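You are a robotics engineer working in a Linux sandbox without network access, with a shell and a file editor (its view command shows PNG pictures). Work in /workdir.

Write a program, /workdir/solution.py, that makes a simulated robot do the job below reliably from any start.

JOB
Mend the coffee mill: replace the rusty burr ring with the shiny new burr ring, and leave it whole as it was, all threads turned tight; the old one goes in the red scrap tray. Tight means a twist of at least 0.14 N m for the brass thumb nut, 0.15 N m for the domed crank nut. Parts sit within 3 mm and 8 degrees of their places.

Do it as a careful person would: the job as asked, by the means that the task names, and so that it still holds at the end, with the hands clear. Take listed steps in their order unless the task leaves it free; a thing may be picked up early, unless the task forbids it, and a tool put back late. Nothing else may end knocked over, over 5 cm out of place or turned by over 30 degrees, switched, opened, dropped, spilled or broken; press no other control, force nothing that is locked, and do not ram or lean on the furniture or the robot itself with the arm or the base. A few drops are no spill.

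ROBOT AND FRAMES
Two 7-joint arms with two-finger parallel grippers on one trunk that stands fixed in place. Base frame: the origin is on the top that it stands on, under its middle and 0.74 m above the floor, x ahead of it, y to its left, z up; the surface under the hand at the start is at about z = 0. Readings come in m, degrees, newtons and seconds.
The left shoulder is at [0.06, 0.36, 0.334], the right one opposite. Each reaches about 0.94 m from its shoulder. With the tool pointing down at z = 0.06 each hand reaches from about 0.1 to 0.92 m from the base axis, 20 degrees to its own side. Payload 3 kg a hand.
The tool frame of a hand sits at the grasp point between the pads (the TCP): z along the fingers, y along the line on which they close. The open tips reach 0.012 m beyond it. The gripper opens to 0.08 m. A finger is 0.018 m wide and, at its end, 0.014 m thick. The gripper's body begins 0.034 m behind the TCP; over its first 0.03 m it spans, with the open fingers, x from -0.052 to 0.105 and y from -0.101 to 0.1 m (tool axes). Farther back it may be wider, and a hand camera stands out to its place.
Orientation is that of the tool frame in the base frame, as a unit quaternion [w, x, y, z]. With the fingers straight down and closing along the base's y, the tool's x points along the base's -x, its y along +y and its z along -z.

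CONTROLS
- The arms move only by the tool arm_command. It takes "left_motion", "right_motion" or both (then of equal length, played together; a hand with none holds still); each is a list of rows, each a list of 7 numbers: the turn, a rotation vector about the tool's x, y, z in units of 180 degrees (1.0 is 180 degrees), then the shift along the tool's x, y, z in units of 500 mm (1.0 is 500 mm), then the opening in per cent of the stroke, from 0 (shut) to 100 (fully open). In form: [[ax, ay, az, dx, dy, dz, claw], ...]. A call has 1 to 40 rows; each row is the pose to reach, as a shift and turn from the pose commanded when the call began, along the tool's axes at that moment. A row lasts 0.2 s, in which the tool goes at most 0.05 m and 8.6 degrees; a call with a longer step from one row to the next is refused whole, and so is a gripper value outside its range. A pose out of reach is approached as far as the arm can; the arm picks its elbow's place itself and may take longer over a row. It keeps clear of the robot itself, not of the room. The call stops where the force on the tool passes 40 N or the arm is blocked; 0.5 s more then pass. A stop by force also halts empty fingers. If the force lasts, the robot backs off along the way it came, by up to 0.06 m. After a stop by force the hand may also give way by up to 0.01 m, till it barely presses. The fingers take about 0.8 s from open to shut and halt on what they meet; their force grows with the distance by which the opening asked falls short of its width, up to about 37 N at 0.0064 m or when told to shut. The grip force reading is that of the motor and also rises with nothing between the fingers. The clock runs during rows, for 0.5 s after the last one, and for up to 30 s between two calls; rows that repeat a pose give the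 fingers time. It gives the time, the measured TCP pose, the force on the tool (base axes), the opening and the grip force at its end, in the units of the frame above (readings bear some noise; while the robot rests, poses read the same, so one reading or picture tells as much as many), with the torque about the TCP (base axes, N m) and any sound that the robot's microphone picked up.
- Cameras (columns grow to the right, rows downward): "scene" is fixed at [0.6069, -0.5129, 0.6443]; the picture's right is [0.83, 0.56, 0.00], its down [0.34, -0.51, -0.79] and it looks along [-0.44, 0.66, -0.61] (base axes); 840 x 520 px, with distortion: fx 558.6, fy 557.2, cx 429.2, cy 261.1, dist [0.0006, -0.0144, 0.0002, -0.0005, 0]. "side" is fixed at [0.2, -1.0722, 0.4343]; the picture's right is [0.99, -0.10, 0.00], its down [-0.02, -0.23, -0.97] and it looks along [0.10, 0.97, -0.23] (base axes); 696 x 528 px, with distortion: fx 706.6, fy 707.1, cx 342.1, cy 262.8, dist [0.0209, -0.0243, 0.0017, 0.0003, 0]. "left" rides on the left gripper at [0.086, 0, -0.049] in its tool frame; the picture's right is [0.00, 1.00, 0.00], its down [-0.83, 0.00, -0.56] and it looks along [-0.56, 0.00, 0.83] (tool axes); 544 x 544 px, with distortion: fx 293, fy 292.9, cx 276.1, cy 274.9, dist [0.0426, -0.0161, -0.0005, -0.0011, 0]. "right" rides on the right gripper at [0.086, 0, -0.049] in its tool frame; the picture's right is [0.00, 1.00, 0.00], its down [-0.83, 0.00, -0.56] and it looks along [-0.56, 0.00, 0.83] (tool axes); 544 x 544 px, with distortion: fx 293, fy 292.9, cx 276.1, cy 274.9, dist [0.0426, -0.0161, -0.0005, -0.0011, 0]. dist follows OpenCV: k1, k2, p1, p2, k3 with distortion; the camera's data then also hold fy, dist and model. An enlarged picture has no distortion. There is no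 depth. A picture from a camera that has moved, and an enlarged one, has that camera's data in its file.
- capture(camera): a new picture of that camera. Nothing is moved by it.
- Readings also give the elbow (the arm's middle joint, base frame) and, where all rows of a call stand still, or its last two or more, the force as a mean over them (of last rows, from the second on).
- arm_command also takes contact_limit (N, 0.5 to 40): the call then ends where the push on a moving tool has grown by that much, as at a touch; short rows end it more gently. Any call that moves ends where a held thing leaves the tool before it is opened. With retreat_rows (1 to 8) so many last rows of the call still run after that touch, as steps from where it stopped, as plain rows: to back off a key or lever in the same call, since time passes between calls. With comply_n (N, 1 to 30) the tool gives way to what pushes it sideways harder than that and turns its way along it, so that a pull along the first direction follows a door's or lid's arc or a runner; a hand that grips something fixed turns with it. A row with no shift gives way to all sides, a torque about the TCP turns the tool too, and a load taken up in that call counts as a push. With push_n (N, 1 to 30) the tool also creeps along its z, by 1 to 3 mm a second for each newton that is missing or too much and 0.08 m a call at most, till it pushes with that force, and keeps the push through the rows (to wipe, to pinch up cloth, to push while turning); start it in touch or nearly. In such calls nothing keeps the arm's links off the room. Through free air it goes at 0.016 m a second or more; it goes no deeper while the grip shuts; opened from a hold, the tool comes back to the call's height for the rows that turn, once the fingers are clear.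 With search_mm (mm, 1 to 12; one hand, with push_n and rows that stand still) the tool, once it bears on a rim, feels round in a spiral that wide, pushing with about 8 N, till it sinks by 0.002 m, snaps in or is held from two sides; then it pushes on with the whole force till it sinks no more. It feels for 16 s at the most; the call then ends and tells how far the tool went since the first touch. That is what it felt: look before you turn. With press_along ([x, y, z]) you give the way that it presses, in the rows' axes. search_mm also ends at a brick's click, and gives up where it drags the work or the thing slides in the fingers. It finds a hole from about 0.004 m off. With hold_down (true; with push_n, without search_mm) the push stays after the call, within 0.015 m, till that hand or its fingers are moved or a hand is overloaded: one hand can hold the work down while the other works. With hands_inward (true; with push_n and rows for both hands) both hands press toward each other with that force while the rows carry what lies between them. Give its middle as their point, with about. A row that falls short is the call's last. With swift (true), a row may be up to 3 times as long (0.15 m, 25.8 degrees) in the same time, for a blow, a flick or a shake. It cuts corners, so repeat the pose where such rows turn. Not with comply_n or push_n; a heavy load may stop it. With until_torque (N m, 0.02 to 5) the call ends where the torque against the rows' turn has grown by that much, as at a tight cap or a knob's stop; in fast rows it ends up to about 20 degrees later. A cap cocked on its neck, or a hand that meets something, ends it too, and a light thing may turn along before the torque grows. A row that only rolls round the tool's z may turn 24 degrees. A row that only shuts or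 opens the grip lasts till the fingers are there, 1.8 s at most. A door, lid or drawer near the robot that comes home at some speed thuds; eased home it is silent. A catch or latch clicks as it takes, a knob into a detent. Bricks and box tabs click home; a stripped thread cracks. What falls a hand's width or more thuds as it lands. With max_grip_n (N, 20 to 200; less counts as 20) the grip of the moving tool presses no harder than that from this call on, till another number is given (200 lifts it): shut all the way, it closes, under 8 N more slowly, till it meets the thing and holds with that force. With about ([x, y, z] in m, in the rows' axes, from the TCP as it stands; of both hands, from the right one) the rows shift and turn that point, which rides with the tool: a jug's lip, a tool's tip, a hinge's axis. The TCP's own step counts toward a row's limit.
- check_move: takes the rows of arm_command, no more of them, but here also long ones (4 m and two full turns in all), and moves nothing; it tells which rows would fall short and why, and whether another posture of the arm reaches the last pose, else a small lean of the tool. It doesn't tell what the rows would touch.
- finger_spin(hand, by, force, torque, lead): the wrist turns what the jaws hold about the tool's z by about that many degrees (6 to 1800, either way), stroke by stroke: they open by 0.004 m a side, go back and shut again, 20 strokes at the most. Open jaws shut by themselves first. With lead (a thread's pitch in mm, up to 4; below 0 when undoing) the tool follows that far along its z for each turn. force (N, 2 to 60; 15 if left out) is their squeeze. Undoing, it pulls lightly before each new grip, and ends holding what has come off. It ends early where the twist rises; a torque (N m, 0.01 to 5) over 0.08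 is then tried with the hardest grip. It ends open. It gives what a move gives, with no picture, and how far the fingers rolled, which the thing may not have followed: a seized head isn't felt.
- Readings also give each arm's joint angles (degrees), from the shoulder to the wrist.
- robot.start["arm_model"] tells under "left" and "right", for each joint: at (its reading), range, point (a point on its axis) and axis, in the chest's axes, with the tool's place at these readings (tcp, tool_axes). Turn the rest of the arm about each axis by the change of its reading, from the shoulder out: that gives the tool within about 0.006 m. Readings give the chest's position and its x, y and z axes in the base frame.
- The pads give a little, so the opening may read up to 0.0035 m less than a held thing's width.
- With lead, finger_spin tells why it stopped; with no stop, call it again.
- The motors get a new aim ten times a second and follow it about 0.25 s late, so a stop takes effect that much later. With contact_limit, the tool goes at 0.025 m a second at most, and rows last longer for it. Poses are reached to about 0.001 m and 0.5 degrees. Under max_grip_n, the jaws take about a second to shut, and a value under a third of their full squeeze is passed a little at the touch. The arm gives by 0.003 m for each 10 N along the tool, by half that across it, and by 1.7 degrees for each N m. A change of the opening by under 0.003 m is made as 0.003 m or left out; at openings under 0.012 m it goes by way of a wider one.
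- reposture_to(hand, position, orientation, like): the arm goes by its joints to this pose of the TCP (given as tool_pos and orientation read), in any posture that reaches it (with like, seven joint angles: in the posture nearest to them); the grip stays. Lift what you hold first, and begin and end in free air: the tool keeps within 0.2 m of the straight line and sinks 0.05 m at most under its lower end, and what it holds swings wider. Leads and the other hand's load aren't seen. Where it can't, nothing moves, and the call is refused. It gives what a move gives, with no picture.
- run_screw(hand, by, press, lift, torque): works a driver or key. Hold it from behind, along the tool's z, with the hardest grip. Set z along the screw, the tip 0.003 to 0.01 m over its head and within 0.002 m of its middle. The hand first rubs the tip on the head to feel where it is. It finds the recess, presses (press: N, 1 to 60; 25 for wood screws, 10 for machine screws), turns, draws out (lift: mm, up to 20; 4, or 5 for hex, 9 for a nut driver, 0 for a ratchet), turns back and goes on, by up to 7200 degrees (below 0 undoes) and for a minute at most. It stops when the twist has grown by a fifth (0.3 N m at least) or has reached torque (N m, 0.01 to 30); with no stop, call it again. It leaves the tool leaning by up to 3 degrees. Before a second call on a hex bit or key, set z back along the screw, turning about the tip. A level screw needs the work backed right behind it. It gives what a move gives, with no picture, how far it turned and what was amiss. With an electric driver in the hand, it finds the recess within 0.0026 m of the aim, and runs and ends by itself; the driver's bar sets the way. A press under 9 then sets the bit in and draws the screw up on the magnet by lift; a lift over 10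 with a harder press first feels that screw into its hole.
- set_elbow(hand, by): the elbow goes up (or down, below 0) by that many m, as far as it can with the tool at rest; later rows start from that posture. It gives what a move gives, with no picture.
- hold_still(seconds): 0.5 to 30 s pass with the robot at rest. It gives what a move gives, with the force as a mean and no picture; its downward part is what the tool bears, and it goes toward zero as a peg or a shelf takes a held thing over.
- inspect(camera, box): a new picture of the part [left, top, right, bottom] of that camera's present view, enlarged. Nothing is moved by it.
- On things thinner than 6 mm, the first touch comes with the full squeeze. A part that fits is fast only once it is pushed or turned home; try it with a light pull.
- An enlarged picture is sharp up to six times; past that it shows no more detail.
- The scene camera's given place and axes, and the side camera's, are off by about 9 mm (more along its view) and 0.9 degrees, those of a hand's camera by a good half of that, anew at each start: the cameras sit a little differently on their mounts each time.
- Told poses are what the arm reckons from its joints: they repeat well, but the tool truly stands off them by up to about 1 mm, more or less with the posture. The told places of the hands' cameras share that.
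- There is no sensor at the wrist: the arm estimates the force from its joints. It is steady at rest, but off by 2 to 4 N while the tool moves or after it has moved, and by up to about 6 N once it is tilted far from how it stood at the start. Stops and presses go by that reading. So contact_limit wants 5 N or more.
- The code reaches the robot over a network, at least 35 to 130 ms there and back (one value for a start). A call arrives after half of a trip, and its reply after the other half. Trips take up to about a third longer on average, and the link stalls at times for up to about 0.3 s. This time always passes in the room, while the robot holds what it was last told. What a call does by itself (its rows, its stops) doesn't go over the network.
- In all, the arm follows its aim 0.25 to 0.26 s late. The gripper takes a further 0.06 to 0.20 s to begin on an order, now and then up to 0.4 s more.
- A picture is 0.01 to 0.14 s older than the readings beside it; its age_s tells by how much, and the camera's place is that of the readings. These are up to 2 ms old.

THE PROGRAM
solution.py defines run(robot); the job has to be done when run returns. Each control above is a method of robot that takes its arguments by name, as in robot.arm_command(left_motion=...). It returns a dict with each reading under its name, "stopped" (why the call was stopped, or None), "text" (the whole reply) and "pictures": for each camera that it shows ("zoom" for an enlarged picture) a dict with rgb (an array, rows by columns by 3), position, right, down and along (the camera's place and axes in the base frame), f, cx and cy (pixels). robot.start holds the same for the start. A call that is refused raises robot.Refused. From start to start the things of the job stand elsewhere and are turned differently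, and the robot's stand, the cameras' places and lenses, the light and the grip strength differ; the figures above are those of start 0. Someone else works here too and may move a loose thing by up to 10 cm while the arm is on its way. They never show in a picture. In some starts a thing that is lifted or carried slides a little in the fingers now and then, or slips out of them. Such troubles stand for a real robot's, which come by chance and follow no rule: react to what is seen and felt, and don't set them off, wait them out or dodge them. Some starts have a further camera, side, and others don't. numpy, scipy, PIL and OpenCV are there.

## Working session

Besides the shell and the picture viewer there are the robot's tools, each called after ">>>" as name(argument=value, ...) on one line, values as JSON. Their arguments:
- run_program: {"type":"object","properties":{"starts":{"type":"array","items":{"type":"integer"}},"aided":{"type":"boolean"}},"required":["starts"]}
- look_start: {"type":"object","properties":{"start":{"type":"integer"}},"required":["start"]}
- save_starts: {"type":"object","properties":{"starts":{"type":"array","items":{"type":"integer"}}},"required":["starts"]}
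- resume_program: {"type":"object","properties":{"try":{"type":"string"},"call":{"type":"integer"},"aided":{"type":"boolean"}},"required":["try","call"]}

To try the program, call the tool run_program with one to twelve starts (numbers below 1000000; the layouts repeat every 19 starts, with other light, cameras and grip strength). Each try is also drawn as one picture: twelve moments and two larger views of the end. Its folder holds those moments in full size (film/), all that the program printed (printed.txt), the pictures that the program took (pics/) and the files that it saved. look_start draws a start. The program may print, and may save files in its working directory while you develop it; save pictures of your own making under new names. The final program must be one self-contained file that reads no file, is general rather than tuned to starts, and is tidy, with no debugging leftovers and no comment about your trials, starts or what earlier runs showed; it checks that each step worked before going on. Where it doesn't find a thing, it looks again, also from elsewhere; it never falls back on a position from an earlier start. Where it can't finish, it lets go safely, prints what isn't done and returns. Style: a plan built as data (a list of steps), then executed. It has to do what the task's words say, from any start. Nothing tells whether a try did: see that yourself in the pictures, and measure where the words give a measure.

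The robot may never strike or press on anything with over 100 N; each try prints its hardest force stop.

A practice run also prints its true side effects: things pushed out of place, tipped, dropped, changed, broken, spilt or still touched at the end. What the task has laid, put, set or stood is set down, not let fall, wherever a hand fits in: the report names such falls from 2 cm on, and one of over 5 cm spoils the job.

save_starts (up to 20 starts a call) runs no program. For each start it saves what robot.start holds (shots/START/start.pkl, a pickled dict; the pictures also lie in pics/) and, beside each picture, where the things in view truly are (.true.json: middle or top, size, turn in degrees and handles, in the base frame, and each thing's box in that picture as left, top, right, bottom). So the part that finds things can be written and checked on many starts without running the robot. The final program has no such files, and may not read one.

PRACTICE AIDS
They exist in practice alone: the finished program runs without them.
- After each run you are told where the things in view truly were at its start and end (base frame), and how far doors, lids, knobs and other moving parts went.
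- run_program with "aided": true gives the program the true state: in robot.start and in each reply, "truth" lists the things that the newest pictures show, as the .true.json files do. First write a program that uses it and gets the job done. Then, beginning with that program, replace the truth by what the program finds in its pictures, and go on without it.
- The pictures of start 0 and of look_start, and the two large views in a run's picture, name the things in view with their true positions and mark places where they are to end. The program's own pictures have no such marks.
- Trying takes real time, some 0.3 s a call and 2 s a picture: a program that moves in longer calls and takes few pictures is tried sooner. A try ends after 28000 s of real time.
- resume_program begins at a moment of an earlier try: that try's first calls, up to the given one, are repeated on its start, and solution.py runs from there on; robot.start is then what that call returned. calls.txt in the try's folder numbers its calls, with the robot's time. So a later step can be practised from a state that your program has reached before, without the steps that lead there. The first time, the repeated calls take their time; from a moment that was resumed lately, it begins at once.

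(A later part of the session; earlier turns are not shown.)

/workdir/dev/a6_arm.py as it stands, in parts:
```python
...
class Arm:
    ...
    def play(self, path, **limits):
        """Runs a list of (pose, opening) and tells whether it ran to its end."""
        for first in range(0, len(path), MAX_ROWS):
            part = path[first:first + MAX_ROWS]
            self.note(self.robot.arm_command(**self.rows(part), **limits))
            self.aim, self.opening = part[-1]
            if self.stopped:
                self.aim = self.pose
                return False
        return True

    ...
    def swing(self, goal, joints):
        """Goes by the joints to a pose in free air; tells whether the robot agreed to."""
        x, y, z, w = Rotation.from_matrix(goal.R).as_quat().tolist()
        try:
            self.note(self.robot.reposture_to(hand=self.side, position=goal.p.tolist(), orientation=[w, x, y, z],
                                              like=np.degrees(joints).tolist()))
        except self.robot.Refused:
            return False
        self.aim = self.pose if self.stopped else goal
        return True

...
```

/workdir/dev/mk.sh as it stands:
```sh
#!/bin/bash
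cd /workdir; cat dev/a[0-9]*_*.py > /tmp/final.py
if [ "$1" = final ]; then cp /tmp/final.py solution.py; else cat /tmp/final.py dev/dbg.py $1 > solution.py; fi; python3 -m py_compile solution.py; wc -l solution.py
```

View /workdir/runs/068_start215/film.png

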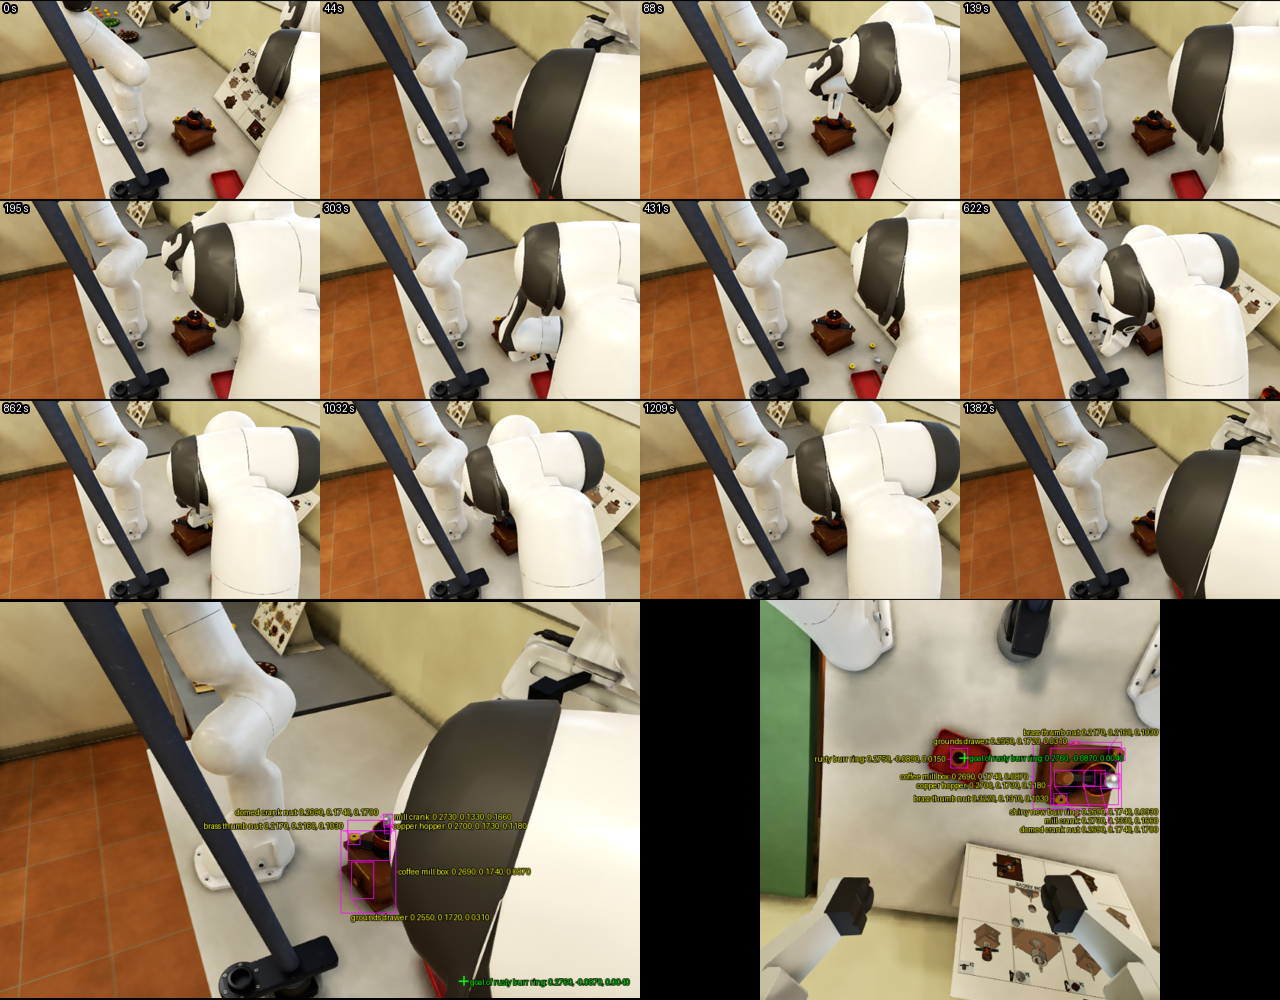

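>>> run_program(starts=[206,207,208,209,212,220,223], aided=false)

```text
start 206: the program ran to its end; ended at 722 s after 412 calls; force stops 0; side effects: none; picture: runs/069_start206/film.png
truly, at the start (base frame, m): coffee mill box middle [0.202, 0.122, 0.087], turned -97.0 degrees; grounds drawer middle [0.186, 0.124, 0.031], turned -97.0 degrees; shiny new burr ring middle [0.44, 0.043, 0.011], turned 176.0 degrees; copper hopper middle [0.202, 0.122, 0.118], turned -52.0 degrees; mill crank middle [0.197, 0.082, 0.166], turned -97.0 degrees; brass thumb nut middle [0.244, 0.068, 0.103], turned -97.0 degrees; brass thumb nut middle [0.161, 0.176, 0.103], turned -97.0 degrees; domed crank nut middle [0.202, 0.122, 0.171], turned -97.0 degrees; rusty burr ring middle [0.202, 0.122, 0.093], turned -97.0 degrees; scrap top [0.374, -0.258, 0.004], turned 53.0 degrees; leaflet middle [0.613, 0.075, 0.133], turned -91.0 degrees; red scrap tray middle [0.374, -0.258, 0.011], turned 53.0 degrees
truly, at the end (base frame, m): coffee mill box middle [0.201, 0.124, 0.087], turned -96.0 degrees; grounds drawer middle [0.186, 0.126, 0.031], turned -97.0 degrees; shiny new burr ring middle [0.202, 0.124, 0.093], turned 84.0 degrees; copper hopper middle [0.201, 0.124, 0.118], turned -52.0 degrees; mill crank middle [0.4, -0.104, 0.019], turned 60.0 degrees; brass thumb nut middle [0.333, 0.084, 0.008], turned -158.0 degrees; brass thumb nut middle [0.268, -0.055, 0.008], turned 164.0 degrees; domed crank nut middle [0.34, -0.031, 0.01], turned -167.0 degrees; rusty burr ring middle [0.372, -0.257, 0.015], turned 150.0 degrees; scrap top [0.374, -0.258, 0.004], turned 53.0 degrees; leaflet middle [0.613, 0.075, 0.133], turned -91.0 degrees
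To screw on the first thumb nut: the first thumb nut is not where it was
To screw on the first thumb nut: the hand finds no way there
To screw on the first thumb nut: the hand finds no way there
To screw on the first thumb nut: the hand finds no way there
To screw on the first thumb nut: the hand finds no way there
To screw on the first thumb nut: the hand finds no way there
To screw on the first thumb nut: the hand finds no way there
To screw on the first thumb nut: the hand finds no way there
Not done: screw on the first thumb nut; screw on the second thumb nut; stand the mill as it stood; fit the crank; screw on the domed nut; turn the crank back; tighten the domed nut; square up the crank; see that the rusty burr ring is in the tray

start 207: the program ran to its end; ended at 1307 s after 657 calls; force stops 0; side effects: none; picture: runs/069_start207/film.png
truly, at the start (base frame, m): coffee mill box middle [0.351, 0.201, 0.087], turned -64.0 degrees; grounds drawer middle [0.337, 0.194, 0.031], turned -64.0 degrees; shiny new burr ring middle [0.193, 0.226, 0.011], turned 117.0 degrees; copper hopper middle [0.351, 0.201, 0.118], turned -19.0 degrees; mill crank middle [0.369, 0.165, 0.166], turned -64.0 degrees; brass thumb nut middle [0.415, 0.179, 0.103], turned -64.0 degrees; brass thumb nut middle [0.287, 0.223, 0.103], turned -64.0 degrees; domed crank nut middle [0.351, 0.201, 0.171], turned -64.0 degrees; rusty burr ring middle [0.351, 0.201, 0.093], turned -64.0 degrees; scrap top [0.298, -0.017, 0.004], turned -142.0 degrees; leaflet middle [0.617, 0.144, 0.133], turned -99.0 degrees; red scrap tray middle [0.298, -0.017, 0.011], turned -142.0 degrees
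truly, at the end (base frame, m): coffee mill box middle [0.348, 0.197, 0.087], turned -61.0 degrees; grounds drawer middle [0.334, 0.188, 0.031], turned -61.0 degrees; shiny new burr ring middle [0.348, 0.197, 0.093], turned 119.0 degrees; copper hopper middle [0.347, 0.197, 0.118], turned -16.0 degrees; mill crank middle [0.367, 0.162, 0.166], turned -61.0 degrees; brass thumb nut middle [0.413, 0.178, 0.103], turned 42.0 degrees; brass thumb nut middle [0.282, 0.216, 0.103], turned -126.0 degrees; domed crank nut middle [0.348, 0.197, 0.17], turned 176.0 degrees; rusty burr ring middle [0.296, -0.016, 0.015], turned -120.0 degrees; scrap top [0.298, -0.017, 0.004], turned -142.0 degrees
To fit the new burr ring: the right arm was stopped: stopped in row 1 (right hand): the held thing left the tool; the commanded pose is now the measured one
The mill is mended.

start 208: the program ran to its end; ended at 1273 s after 605 calls; force stops 0; side effects: none; picture: runs/069_start208/film.png
truly, at the start (base frame, m): coffee mill box middle [0.225, 0.08, 0.087], turned -120.0 degrees; grounds drawer middle [0.211, 0.088, 0.031], turned -120.0 degrees; shiny new burr ring middle [0.059, 0.176, 0.011], turned -91.0 degrees; copper hopper middle [0.225, 0.08, 0.118], turned -75.0 degrees; mill crank middle [0.204, 0.045, 0.166], turned -120.0 degrees; brass thumb nut middle [0.242, 0.014, 0.103], turned -120.0 degrees; brass thumb nut middle [0.208, 0.146, 0.103], turned -120.0 degrees; domed crank nut middle [0.225, 0.08, 0.171], turned -120.0 degrees; scrap top [0.377, -0.211, 0.004], turned -104.0 degrees; leaflet middle [0.587, 0.038, 0.133], turned -90.0 degrees; red scrap tray middle [0.377, -0.211, 0.011], turned -104.0 degrees
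truly, at the end (base frame, m): coffee mill box middle [0.222, 0.079, 0.087], turned -123.0 degrees; grounds drawer middle [0.209, 0.089, 0.031], turned -123.0 degrees; shiny new burr ring middle [0.222, 0.079, 0.093], turned -123.0 degrees; copper hopper middle [0.222, 0.079, 0.118], turned -78.0 degrees; mill crank middle [0.199, 0.046, 0.165], turned -125.0 degrees; brass thumb nut middle [0.237, 0.013, 0.103], turned -178.0 degrees; brass thumb nut middle [0.208, 0.146, 0.103], turned 164.0 degrees; domed crank nut middle [0.222, 0.079, 0.17], turned 155.0 degrees; rusty burr ring middle [0.377, -0.211, 0.015], turned -150.0 degrees; scrap top [0.377, -0.211, 0.004], turned -104.0 degrees
The mill is mended.

start 209: the program ran to its end; ended at 1537 s after 751 calls; force stops 0; side effects: none; picture: runs/069_start209/film.png
truly, at the start (base frame, m): coffee mill box middle [0.241, 0.198, 0.087], turned -144.0 degrees; grounds drawer middle [0.231, 0.211, 0.031], turned -144.0 degrees; shiny new burr ring middle [0.106, 0.12, 0.011], turned -4.0 degrees; copper hopper middle [0.241, 0.198, 0.118], turned -99.0 degrees; mill crank middle [0.208, 0.175, 0.166], turned -144.0 degrees; brass thumb nut middle [0.23, 0.131, 0.103], turned -144.0 degrees; brass thumb nut middle [0.252, 0.266, 0.103], turned -144.0 degrees; domed crank nut middle [0.241, 0.198, 0.171], turned -144.0 degrees; rusty burr ring middle [0.241, 0.198, 0.093], turned -144.0 degrees; scrap top [0.283, -0.126, 0.004], turned -125.0 degrees; leaflet middle [0.587, 0.307, 0.133], turned -70.0 degrees
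truly, at the end (base frame, m): coffee mill box middle [0.24, 0.198, 0.087], turned -145.0 degrees; grounds drawer middle [0.231, 0.212, 0.031], turned -145.0 degrees; shiny new burr ring middle [0.24, 0.198, 0.093], turned -145.0 degrees; copper hopper middle [0.239, 0.198, 0.118], turned -100.0 degrees; mill crank middle [0.207, 0.175, 0.166], turned -145.0 degrees; brass thumb nut middle [0.228, 0.131, 0.103], turned -76.0 degrees; brass thumb nut middle [0.252, 0.265, 0.103], turned 141.0 degrees; domed crank nut middle [0.24, 0.198, 0.171], turned -178.0 degrees; rusty burr ring middle [0.282, -0.126, 0.015], turned 150.0 degrees; scrap top [0.283, -0.126, 0.004], turned -125.0 degrees
To screw on the first thumb nut: the right arm was stopped: stopped in row 4 (right hand): the held thing left the tool; the commanded pose is now the measured one
The mill is mended.

start 212: the program ran to its end; ended at 1409 s after 677 calls; force stops 0; side effects: none; picture: runs/069_start212/film.png
truly, at the start (base frame, m): coffee mill box middle [0.275, 0.17, 0.087], turned -64.0 degrees; shiny new burr ring middle [0.262, -0.001, 0.011], turned 11.0 degrees; copper hopper middle [0.275, 0.17, 0.118], turned -19.0 degrees; mill crank middle [0.292, 0.134, 0.166], turned -64.0 degrees; brass thumb nut middle [0.339, 0.148, 0.103], turned -64.0 degrees; brass thumb nut middle [0.211, 0.193, 0.103], turned -64.0 degrees; domed crank nut middle [0.275, 0.17, 0.171], turned -64.0 degrees; rusty burr ring middle [0.275, 0.17, 0.093], turned -64.0 degrees; scrap top [0.176, -0.197, 0.004], turned -63.0 degrees; leaflet middle [0.49, 0.045, 0.133], turned -92.0 degrees
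truly, at the end (base frame, m): coffee mill box middle [0.274, 0.171, 0.087], turned -65.0 degrees; grounds drawer middle [0.26, 0.166, 0.031], turned -65.0 degrees; shiny new burr ring middle [0.274, 0.172, 0.093], turned -65.0 degrees; copper hopper middle [0.274, 0.171, 0.118], turned -20.0 degrees; mill crank middle [0.291, 0.135, 0.166], turned -66.0 degrees; brass thumb nut middle [0.338, 0.148, 0.103], turned -137.0 degrees; brass thumb nut middle [0.21, 0.195, 0.103], turned -76.0 degrees; domed crank nut middle [0.274, 0.171, 0.171], turned -7.0 degrees; rusty burr ring middle [0.176, -0.198, 0.015], turned 60.0 degrees; scrap top [0.176, -0.197, 0.004], turned -63.0 degrees
To fit the new burr ring: the right arm was stopped: stopped (right hand): the held thing left the tool; the commanded pose is now the measured one
To fit the hopper: the right arm was stopped: stopped in row 4 (right hand): the held thing left the tool; the commanded pose is now the measured one
To screw on the second thumb nut: the right arm was stopped: stopped in row 3 (right hand): the held thing left the tool; the commanded pose is now the measured one
To fit the crank: the right arm was stopped: stopped in row 1 (right hand): the held thing left the tool; the commanded pose is now the measured one
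The mill is mended.

start 220: the program ran to its end; ended at 1232 s after 581 calls; force stops 0; side effects: none; picture: runs/069_start220/film.png
truly, at the start (base frame, m): coffee mill box middle [0.271, 0.345, 0.087], turned -133.0 degrees; grounds drawer middle [0.26, 0.356, 0.031], turned -133.0 degrees; shiny new burr ring middle [0.381, 0.139, 0.011], turned 0.0 degrees; copper hopper middle [0.271, 0.345, 0.118], turned -88.0 degrees; mill crank middle [0.244, 0.316, 0.166], turned -133.0 degrees; brass thumb nut middle [0.274, 0.277, 0.103], turned -133.0 degrees; brass thumb nut middle [0.269, 0.413, 0.103], turned -133.0 degrees; domed crank nut middle [0.271, 0.345, 0.171], turned -133.0 degrees; rusty burr ring middle [0.271, 0.345, 0.093], turned -133.0 degrees; leaflet middle [0.562, 0.236, 0.133], turned -94.0 degrees
truly, at the end (base frame, m): coffee mill box middle [0.271, 0.345, 0.087], turned -132.0 degrees; grounds drawer middle [0.259, 0.356, 0.031], turned -132.0 degrees; shiny new burr ring middle [0.271, 0.346, 0.093], turned -132.0 degrees; copper hopper middle [0.271, 0.346, 0.118], turned -88.0 degrees; mill crank middle [0.243, 0.316, 0.166], turned -133.0 degrees; brass thumb nut middle [0.274, 0.277, 0.103], turned 136.0 degrees; brass thumb nut middle [0.268, 0.413, 0.103], turned 157.0 degrees; domed crank nut middle [0.271, 0.345, 0.17], turned 142.0 degrees; rusty burr ring middle [0.167, 0.024, 0.015], turned -120.0 degrees; scrap top [0.168, 0.023, 0.004], turned -121.0 degrees
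The mill is mended.

start 223: the program ran to its end; ended at 615 s after 264 calls; force stops 0; side effects: none; picture: runs/069_start223/film.png
truly, at the start (base frame, m): coffee mill box middle [0.171, 0.028, 0.087], turned -64.0 degrees; grounds drawer middle [0.157, 0.021, 0.031], turned -64.0 degrees; shiny new burr ring middle [0.031, -0.101, 0.011], turned -47.0 degrees; copper hopper middle [0.171, 0.028, 0.118], turned -19.0 degrees; mill crank middle [0.189, -0.009, 0.166], turned -64.0 degrees; brass thumb nut middle [0.235, 0.006, 0.103], turned -64.0 degrees; brass thumb nut middle [0.106, 0.05, 0.103], turned -64.0 degrees; domed crank nut middle [0.171, 0.028, 0.171], turned -64.0 degrees; rusty burr ring middle [0.171, 0.028, 0.093], turned -64.0 degrees; scrap top [0.394, 0.112, 0.004], turned 4.0 degrees; leaflet middle [0.62, 0.058, 0.133], turned -85.0 degrees; red scrap tray middle [0.394, 0.112, 0.011], turned 4.0 degrees
truly, at the end (base frame, m): coffee mill box middle [0.149, 0.034, 0.087], turned -48.0 degrees; grounds drawer middle [0.137, 0.023, 0.031], turned -49.0 degrees; shiny new burr ring middle [0.031, -0.101, 0.011], turned -47.0 degrees; copper hopper middle [0.149, 0.034, 0.118], turned -3.0 degrees; mill crank middle [0.352, 0.256, 0.019], turned -60.0 degrees; brass thumb nut middle [0.436, -0.02, 0.008], turned 77.0 degrees; brass thumb nut middle [0.081, 0.038, 0.109], turned 47.0 degrees; domed crank nut middle [0.376, 0.004, 0.01], turned -160.0 degrees; rusty burr ring middle [0.149, 0.033, 0.093], turned -48.0 degrees; scrap top [0.394, 0.112, 0.004], turned 4.0 degrees; red scrap tray middle [0.394, 0.112, 0.011], turned 4.0 degrees
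To take off the second thumb nut: the fingers lost the second thumb nut
To take off the second thumb nut: the hand finds no way there
To take off the second thumb nut: the hand finds no way there
To take off the second thumb nut: the hand finds no way there
To take off the second thumb nut: the hand finds no way there
To take off the second thumb nut: the hand finds no way there
To take off the second thumb nut: the hand finds no way there
To take off the second thumb nut: the hand finds no way there
Not done: take off the second thumb nut; take off the hopper; put the rusty burr ring in the tray; fit the new burr ring; fit the hopper; screw on the first thumb nut; screw on the second thumb nut; stand the mill as it stood; fit the crank; screw on the domed nut; turn the crank back; tighten the domed nut; square up the crank; see that the rusty burr ring is in the tray
```

View /workdir/runs/069_start206/film.png

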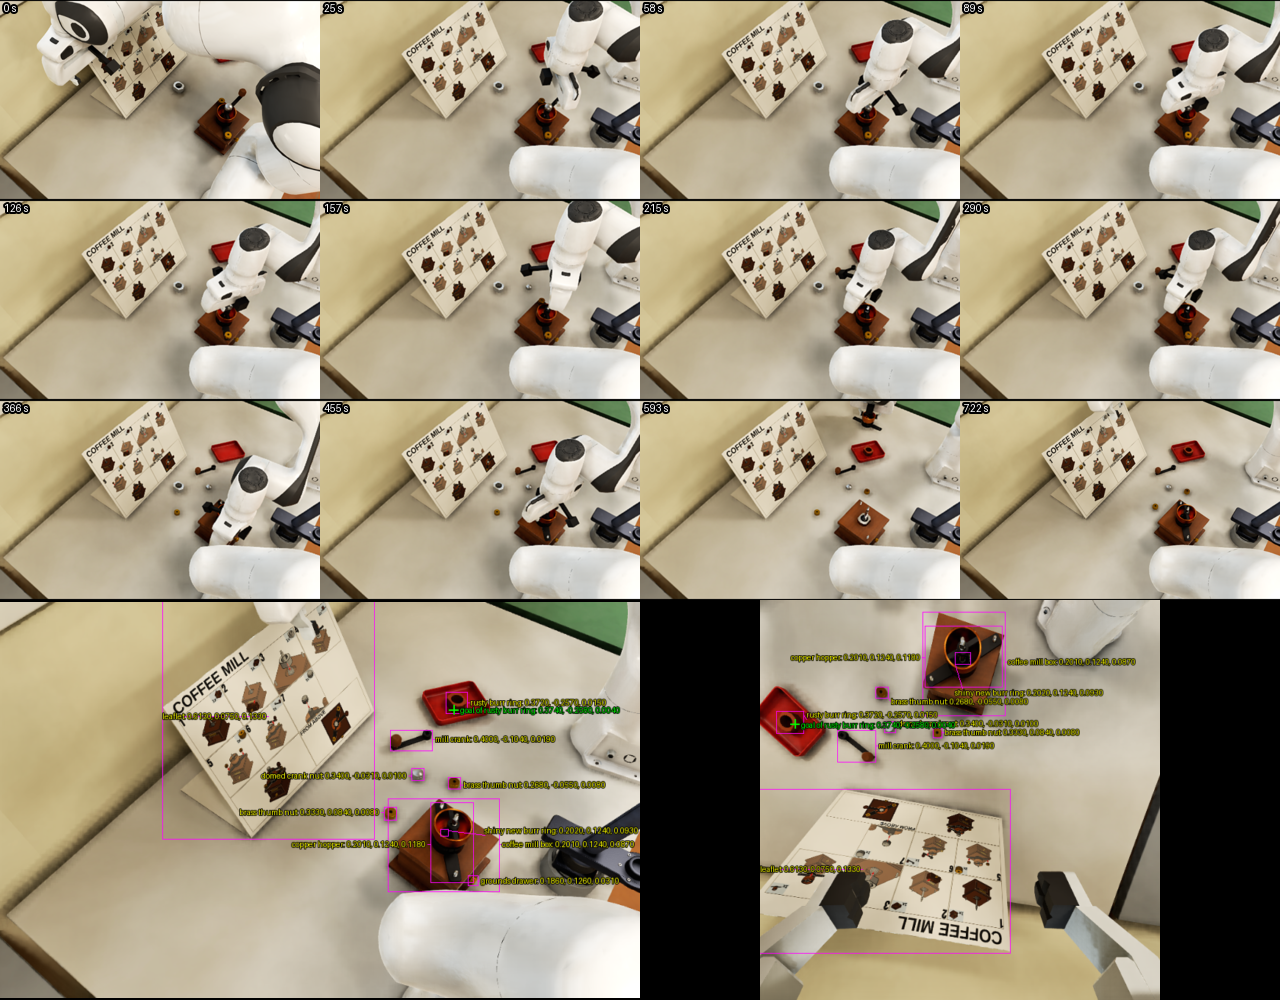

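View /workdir/runs/069_start223/film.png

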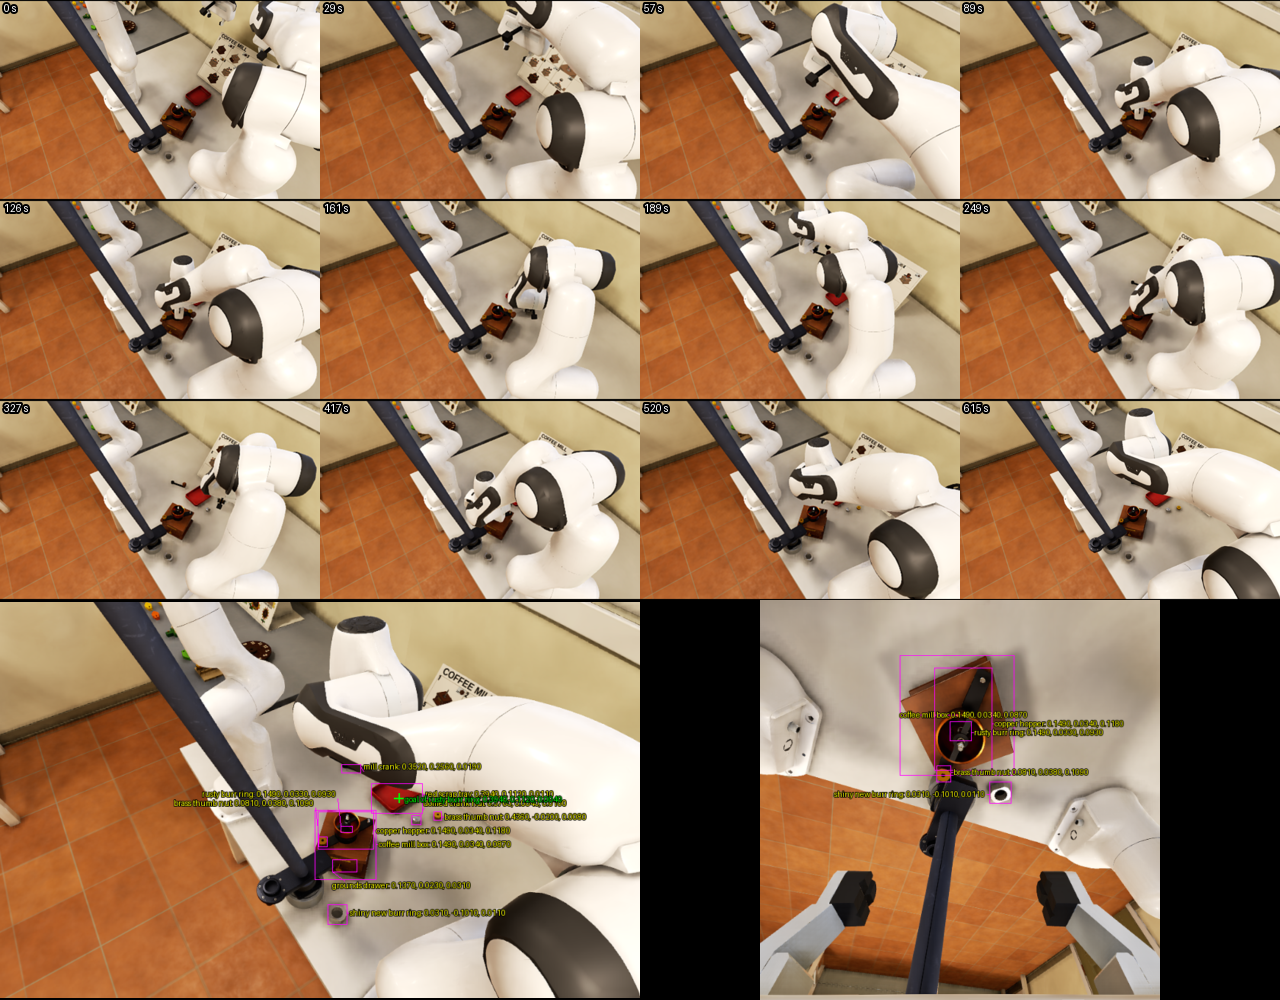

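```bash
cd /workdir; tail -62 runs/069_start206/calls.txt | sed 's/arm_command/arm/;s/reposture_to/rep/' | tr '\n' ';'; echo; echo; tail -125 runs/069_start223/calls.txt | sed 's/arm_command/arm/;s/reposture_to/rep/' | tr '\n' ';'; echo; ls runs/069_start206/pics | grep png | tail -12 | tr '\n' ' '; echo; ls runs/069_start223/pics | grep png | tail -30 | tr '\n' ' '; cat dev/mont.py | head -20
```

```text
351 675.5 s arm;352 677.3 s arm;353 678.8 s rep;354 679.6 s arm;355 679.7 s check_move;356 680.5 s arm;357 680.6 s inspect;358 681.6 s rep;359 682.4 s arm;360 682.5 s check_move;361 683.3 s arm;362 683.4 s inspect;363 684.4 s arm;364 686.2 s arm;365 687.7 s rep;366 688.5 s arm;367 688.6 s check_move;368 689.4 s arm;369 689.5 s inspect;370 690.5 s rep;371 691.3 s arm;372 691.4 s check_move;373 692.2 s arm;374 692.3 s inspect;375 693.2 s arm;376 695.0 s arm;377 696.6 s rep;378 697.4 s arm;379 697.5 s check_move;380 698.4 s arm;381 698.5 s inspect;382 699.4 s rep;383 700.2 s arm;384 700.3 s check_move;385 701.1 s arm;386 701.2 s inspect;387 702.2 s arm;388 704.0 s arm;389 705.6 s rep;390 706.4 s arm;391 706.5 s check_move;392 707.2 s arm;393 707.3 s inspect;394 708.3 s rep;395 709.1 s arm;396 709.2 s check_move;397 710.0 s arm;398 710.1 s inspect;399 711.0 s arm;400 712.8 s arm;401 714.4 s rep;402 715.2 s arm;403 715.3 s check_move;404 716.0 s arm;405 716.1 s inspect;406 717.1 s rep;407 717.9 s arm;408 718.0 s check_move;409 718.9 s arm;410 719.0 s inspect;411 720.0 s arm;412 721.8 s arm;

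140 334.5 s arm;141 334.6 s inspect;142 338.6 s arm;143 343.2 s rep;144 344.1 s arm;145 344.2 s check_move;146 345.3 s arm;147 345.4 s inspect;148 346.9 s arm;149 347.0 s inspect;150 349.0 s arm;151 350.0 s arm;152 350.9 s arm;153 354.3 s arm;154 355.4 s arm;155 368.2 s arm;156 380.3 s arm;157 392.9 s arm;158 405.0 s arm;159 417.1 s arm;160 429.4 s arm;161 430.2 s arm;162 442.7 s arm;163 443.5 s arm;164 455.4 s arm;165 456.3 s arm;166 468.3 s arm;167 469.1 s arm;168 481.1 s arm;169 483.0 s arm;170 484.4 s arm;171 485.6 s arm;172 491.0 s rep;173 491.9 s arm;174 492.0 s check_move;175 493.5 s arm;176 493.6 s inspect;177 498.5 s rep;178 499.3 s arm;179 499.5 s check_move;180 500.3 s arm;181 500.5 s inspect;182 501.7 s rep;183 502.6 s arm;184 502.7 s check_move;185 503.5 s arm;186 503.7 s inspect;187 511.1 s rep;188 511.9 s arm;189 512.1 s check_move;190 515.9 s rep;191 516.8 s arm;192 516.9 s check_move;193 519.3 s rep;194 520.2 s arm;195 520.3 s check_move;196 521.2 s arm;197 523.1 s arm;198 526.0 s rep;199 526.9 s arm;200 527.0 s check_move;201 530.9 s rep;202 531.8 s arm;203 531.9 s check_move;204 534.3 s rep;205 535.2 s arm;206 535.3 s check_move;207 536.2 s arm;208 538.1 s arm;209 541.1 s rep;210 541.9 s arm;211 542.1 s check_move;212 546.0 s rep;213 546.8 s arm;214 547.0 s check_move;215 549.4 s rep;216 550.2 s arm;217 550.4 s check_move;218 551.3 s arm;219 553.1 s arm;220 556.1 s rep;221 557.0 s arm;222 557.1 s check_move;223 561.0 s rep;224 561.8 s arm;225 562.0 s check_move;226 564.4 s rep;227 565.2 s arm;228 565.4 s check_move;229 566.3 s arm;230 568.1 s arm;231 571.2 s rep;232 572.1 s arm;233 572.2 s check_move;234 576.1 s rep;235 577.0 s arm;236 577.1 s check_move;237 579.6 s rep;238 580.4 s arm;239 580.6 s check_move;240 581.5 s arm;241 583.3 s arm;242 586.4 s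 rep;243 587.2 s arm;244 587.4 s check_move;245 591.2 s rep;246 592.1 s arm;247 592.2 s check_move;248 594.6 s rep;249 595.6 s arm;250 595.7 s check_move;251 596.6 s arm;252 598.5 s arm;253 601.5 s rep;254 602.3 s arm;255 602.5 s check_move;256 606.4 s rep;257 607.2 s arm;258 607.3 s check_move;259 609.7 s rep;260 610.6 s arm;261 610.7 s check_move;262 611.6 s arm;263 613.5 s arm;264 614.5 s arm;
390_zoom.png 395_zoom.png 402_zoom.png 407_zoom.png 414_zoom.png 419_zoom.png 427_zoom.png 432_zoom.png 439_zoom.png 444_zoom.png 451_zoom.png 456_zoom.png 
000_scene.png 000_side.png 009_zoom.png 015_zoom.png 021_zoom.png 028_zoom.png 031_zoom.png 033_zoom.png 041_zoom.png 047_zoom.png 053_zoom.png 055_zoom.png 080_zoom.png 088_zoom.png 095_zoom.png 102_zoom.png 104_zoom.png 111_zoom.png 119_zoom.png 126_zoom.png 133_zoom.png 135_zoom.png 158_zoom.png 165_zoom.png 172_zoom.png 179_zoom.png 181_zoom.png 214_zoom.png 219_zoom.png 224_zoom.png import sys
from PIL import Image
out=sys.argv[1]; cols=int(sys.argv[2]); fs=sys.argv[3:]
ims=[Image.open(f).convert('RGB') for f in fs]
w=max(i.width for i in ims); h=max(i.height for i in ims)
m=Image.new('RGB',(w*cols,h*((len(ims)+cols-1)//cols)))
for k,i in enumerate(ims): m.paste(i,((k%cols)*w,(k//cols)*h))
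m.save(out)
```

```bash
cd /workdir; cat dev/vlib.py | head -50; python3 dev/mont.py /tmp/m.png 2 runs/069_start206/pics/451_zoom.png runs/069_start206/pics/456_zoom.png; bash dev/mk.sh
```

```text
import glob,json,pickle,time,os
for _f in sorted(glob.glob('/workdir/dev/a[0-9]_*.py')): exec(compile(open(_f).read(),_f,'exec'))
def load_views(f,tags=None):
    out=[]
    for v in pickle.load(open(f,'rb')):
        if tags and v['tag'] not in tags: continue
        p=dict(v['pic'])
        if 'dist' in p:
            p['rgb']=cv2.undistort(p['rgb'],np.array([[p['f'],0,p['cx']],[0,p['fy'],p['cy']],[0,0,1]]),np.array(p['dist']))
        w=View(p,finger_shape(v['width']),NOMINAL_MOUNT); w.tag=v['tag']; w.truth=v.get('truth',[]); out.append(w)
    return out
def png_view(f,width,mount=NOMINAL_MOUNT):
    p=json.load(open(f.replace('.png','.json'))); p['rgb']=cv2.imread(f)[...,::-1].copy()
    if 'dist' in p: p['rgb']=cv2.undistort(p['rgb'],np.array([[p['f'],0,p['cx']],[0,p['fy'],p['cy']],[0,0,1]]),np.array(p['dist']))
    return View(p,finger_shape(width),mount)
def overlay(view,shapes,scale=1.5,gamma=0.7):
    im=cv2.resize((255*(view.image/255)**gamma).astype(np.uint8)[...,::-1],None,fx=scale,fy=scale,interpolation=cv2.INTER_CUBIC).copy()
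    allS=sum(shapes,Shape())
    for s in shapes:
        pts,_=view.outline(s,allS,spacing=4)
        for u in view.pixels(pts): cv2.circle(im,(int(round(((u[0]+.5)*scale-.5)*16)),int(round(((u[1]+.5)*scale-.5)*16))),12,(0,255,0),-1,cv2.LINE_AA,4)
    return im
def sheet(ims,cols,f='/tmp/m.png'):
    ims=list(ims)+[np.zeros_like(ims[0])]*(-len(ims)%cols)
    cv2.imwrite(f,np.vstack([np.hstack(ims[i:i+cols]) for i in range(0,len(ims),cols)]))
def ortho(view,pose,half,n=700,grid=0.005,gamma=0.7):
    g=(np.arange(n)-n/2)*2*half/n; X,Y=np.meshgrid(g,-g); P=pose.out(np.stack([X,Y,0*X],-1))
    im=cv2.remap((255*(view.image/255)**gamma).astype(np.uint8)[...,::-1],view.pixels(P).astype(np.float32),None,cv2.INTER_CUBIC).copy()
    k=int(half/grid)
    for i in range(-k,k+1):
        u=int(round(n/2+i*grid*n/2/half))
        for j in range(-k,k+1): cv2.circle(im,(u,int(round(n/2+j*grid*n/2/half))),2 if i*j==0 else 1,(0,255,0),-1)
        if i%2==0: cv2.putText(im,f'{i*grid*1000:.0f}',(u-8,12),0,0.4,(255,255,0),1)
    return im
def mill_truth(views):
    for v in views:
        for t in v.truth:
            if t['name']=='coffee mill box': return standing(vec(*t['centre'][:2]),t['yaw'])
def mdesc(m):
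    d=NOMINAL_MOUNT.inv()@m; return f'{(d.p*1000).round(2)} {np.degrees(rotvec(d.R)).round(2)}'
def whole():
    return BOX+HOPPER.placed(standing(0.09*UP,45))+THUMB_NUT.at(*STUDS[0][:2],0.095)+THUMB_NUT.at(*STUDS[1][:2],0.095)+CRANK.at(0,0,0.147)+DOME_NUT.at(0,0,0.161)
def truth_of(run):
    T={}
    for v in pickle.load(open(f'{run}/views.pkl','rb')):
        for t in v['truth']: T[t['name']]=t
    s=run.split('start')[1]
    for f in glob.glob(f'/workdir/shots/{s}/pics/*.true.json'):
        for t in json.load(open(f))['things']: T.setdefault(t['name'],t)
    return T
2126 solution.py
```

View /tmp/m.png

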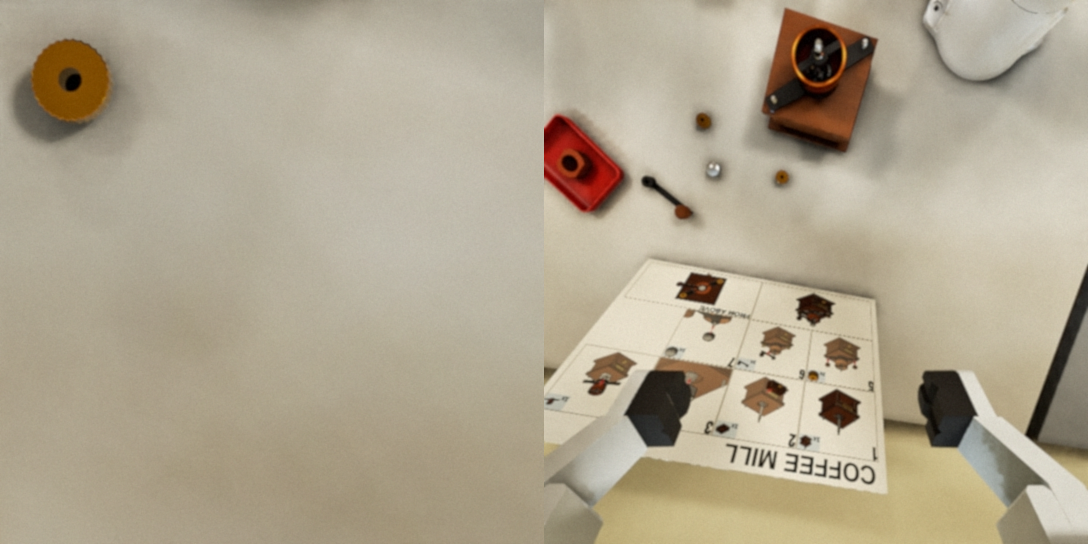

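>>> run_program(starts=[223], aided=true)

```text
start 223: the program ran to its end; ended at 607 s after 262 calls; force stops 0; side effects: none; picture: runs/070_start223/film.png
truly, at the start (base frame, m): coffee mill box middle [0.171, 0.028, 0.087], turned -64.0 degrees; grounds drawer middle [0.157, 0.021, 0.031], turned -64.0 degrees; shiny new burr ring middle [0.031, -0.101, 0.011], turned -47.0 degrees; copper hopper middle [0.171, 0.028, 0.118], turned -19.0 degrees; mill crank middle [0.189, -0.009, 0.166], turned -64.0 degrees; brass thumb nut middle [0.235, 0.006, 0.103], turned -64.0 degrees; brass thumb nut middle [0.106, 0.05, 0.103], turned -64.0 degrees; domed crank nut middle [0.171, 0.028, 0.171], turned -64.0 degrees; rusty burr ring middle [0.171, 0.028, 0.093], turned -64.0 degrees; scrap top [0.394, 0.112, 0.004], turned 4.0 degrees; leaflet middle [0.62, 0.058, 0.133], turned -85.0 degrees; red scrap tray middle [0.394, 0.112, 0.011], turned 4.0 degrees
truly, at the end (base frame, m): coffee mill box middle [0.151, 0.022, 0.087], turned -53.0 degrees; grounds drawer middle [0.136, 0.011, 0.031], turned -53.0 degrees; shiny new burr ring middle [0.031, -0.101, 0.011], turned -47.0 degrees; copper hopper middle [0.151, 0.021, 0.118], turned -8.0 degrees; mill crank middle [0.352, 0.256, 0.019], turned -60.0 degrees; brass thumb nut middle [0.436, -0.02, 0.008], turned 76.0 degrees; brass thumb nut middle [0.083, 0.031, 0.109], turned -68.0 degrees; domed crank nut middle [0.376, 0.004, 0.01], turned -160.0 degrees; rusty burr ring middle [0.151, 0.022, 0.093], turned -53.0 degrees; scrap top [0.394, 0.112, 0.004], turned 4.0 degrees; red scrap tray middle [0.394, 0.112, 0.011], turned 4.0 degrees
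To take off the second thumb nut: the fingers lost the second thumb nut
To take off the second thumb nut: the hand finds no way there
To take off the second thumb nut: the hand finds no way there
To take off the second thumb nut: the hand finds no way there
To take off the second thumb nut: the hand finds no way there
To take off the second thumb nut: the hand finds no way there
To take off the second thumb nut: the hand finds no way there
To take off the second thumb nut: the hand finds no way there
Not done: take off the second thumb nut; take off the hopper; put the rusty burr ring in the tray; fit the new burr ring; fit the hopper; screw on the first thumb nut; screw on the second thumb nut; stand the mill as it stood; fit the crank; screw on the domed nut; turn the crank back; tighten the domed nut; square up the crank; see that the rusty burr ring is in the tray
```

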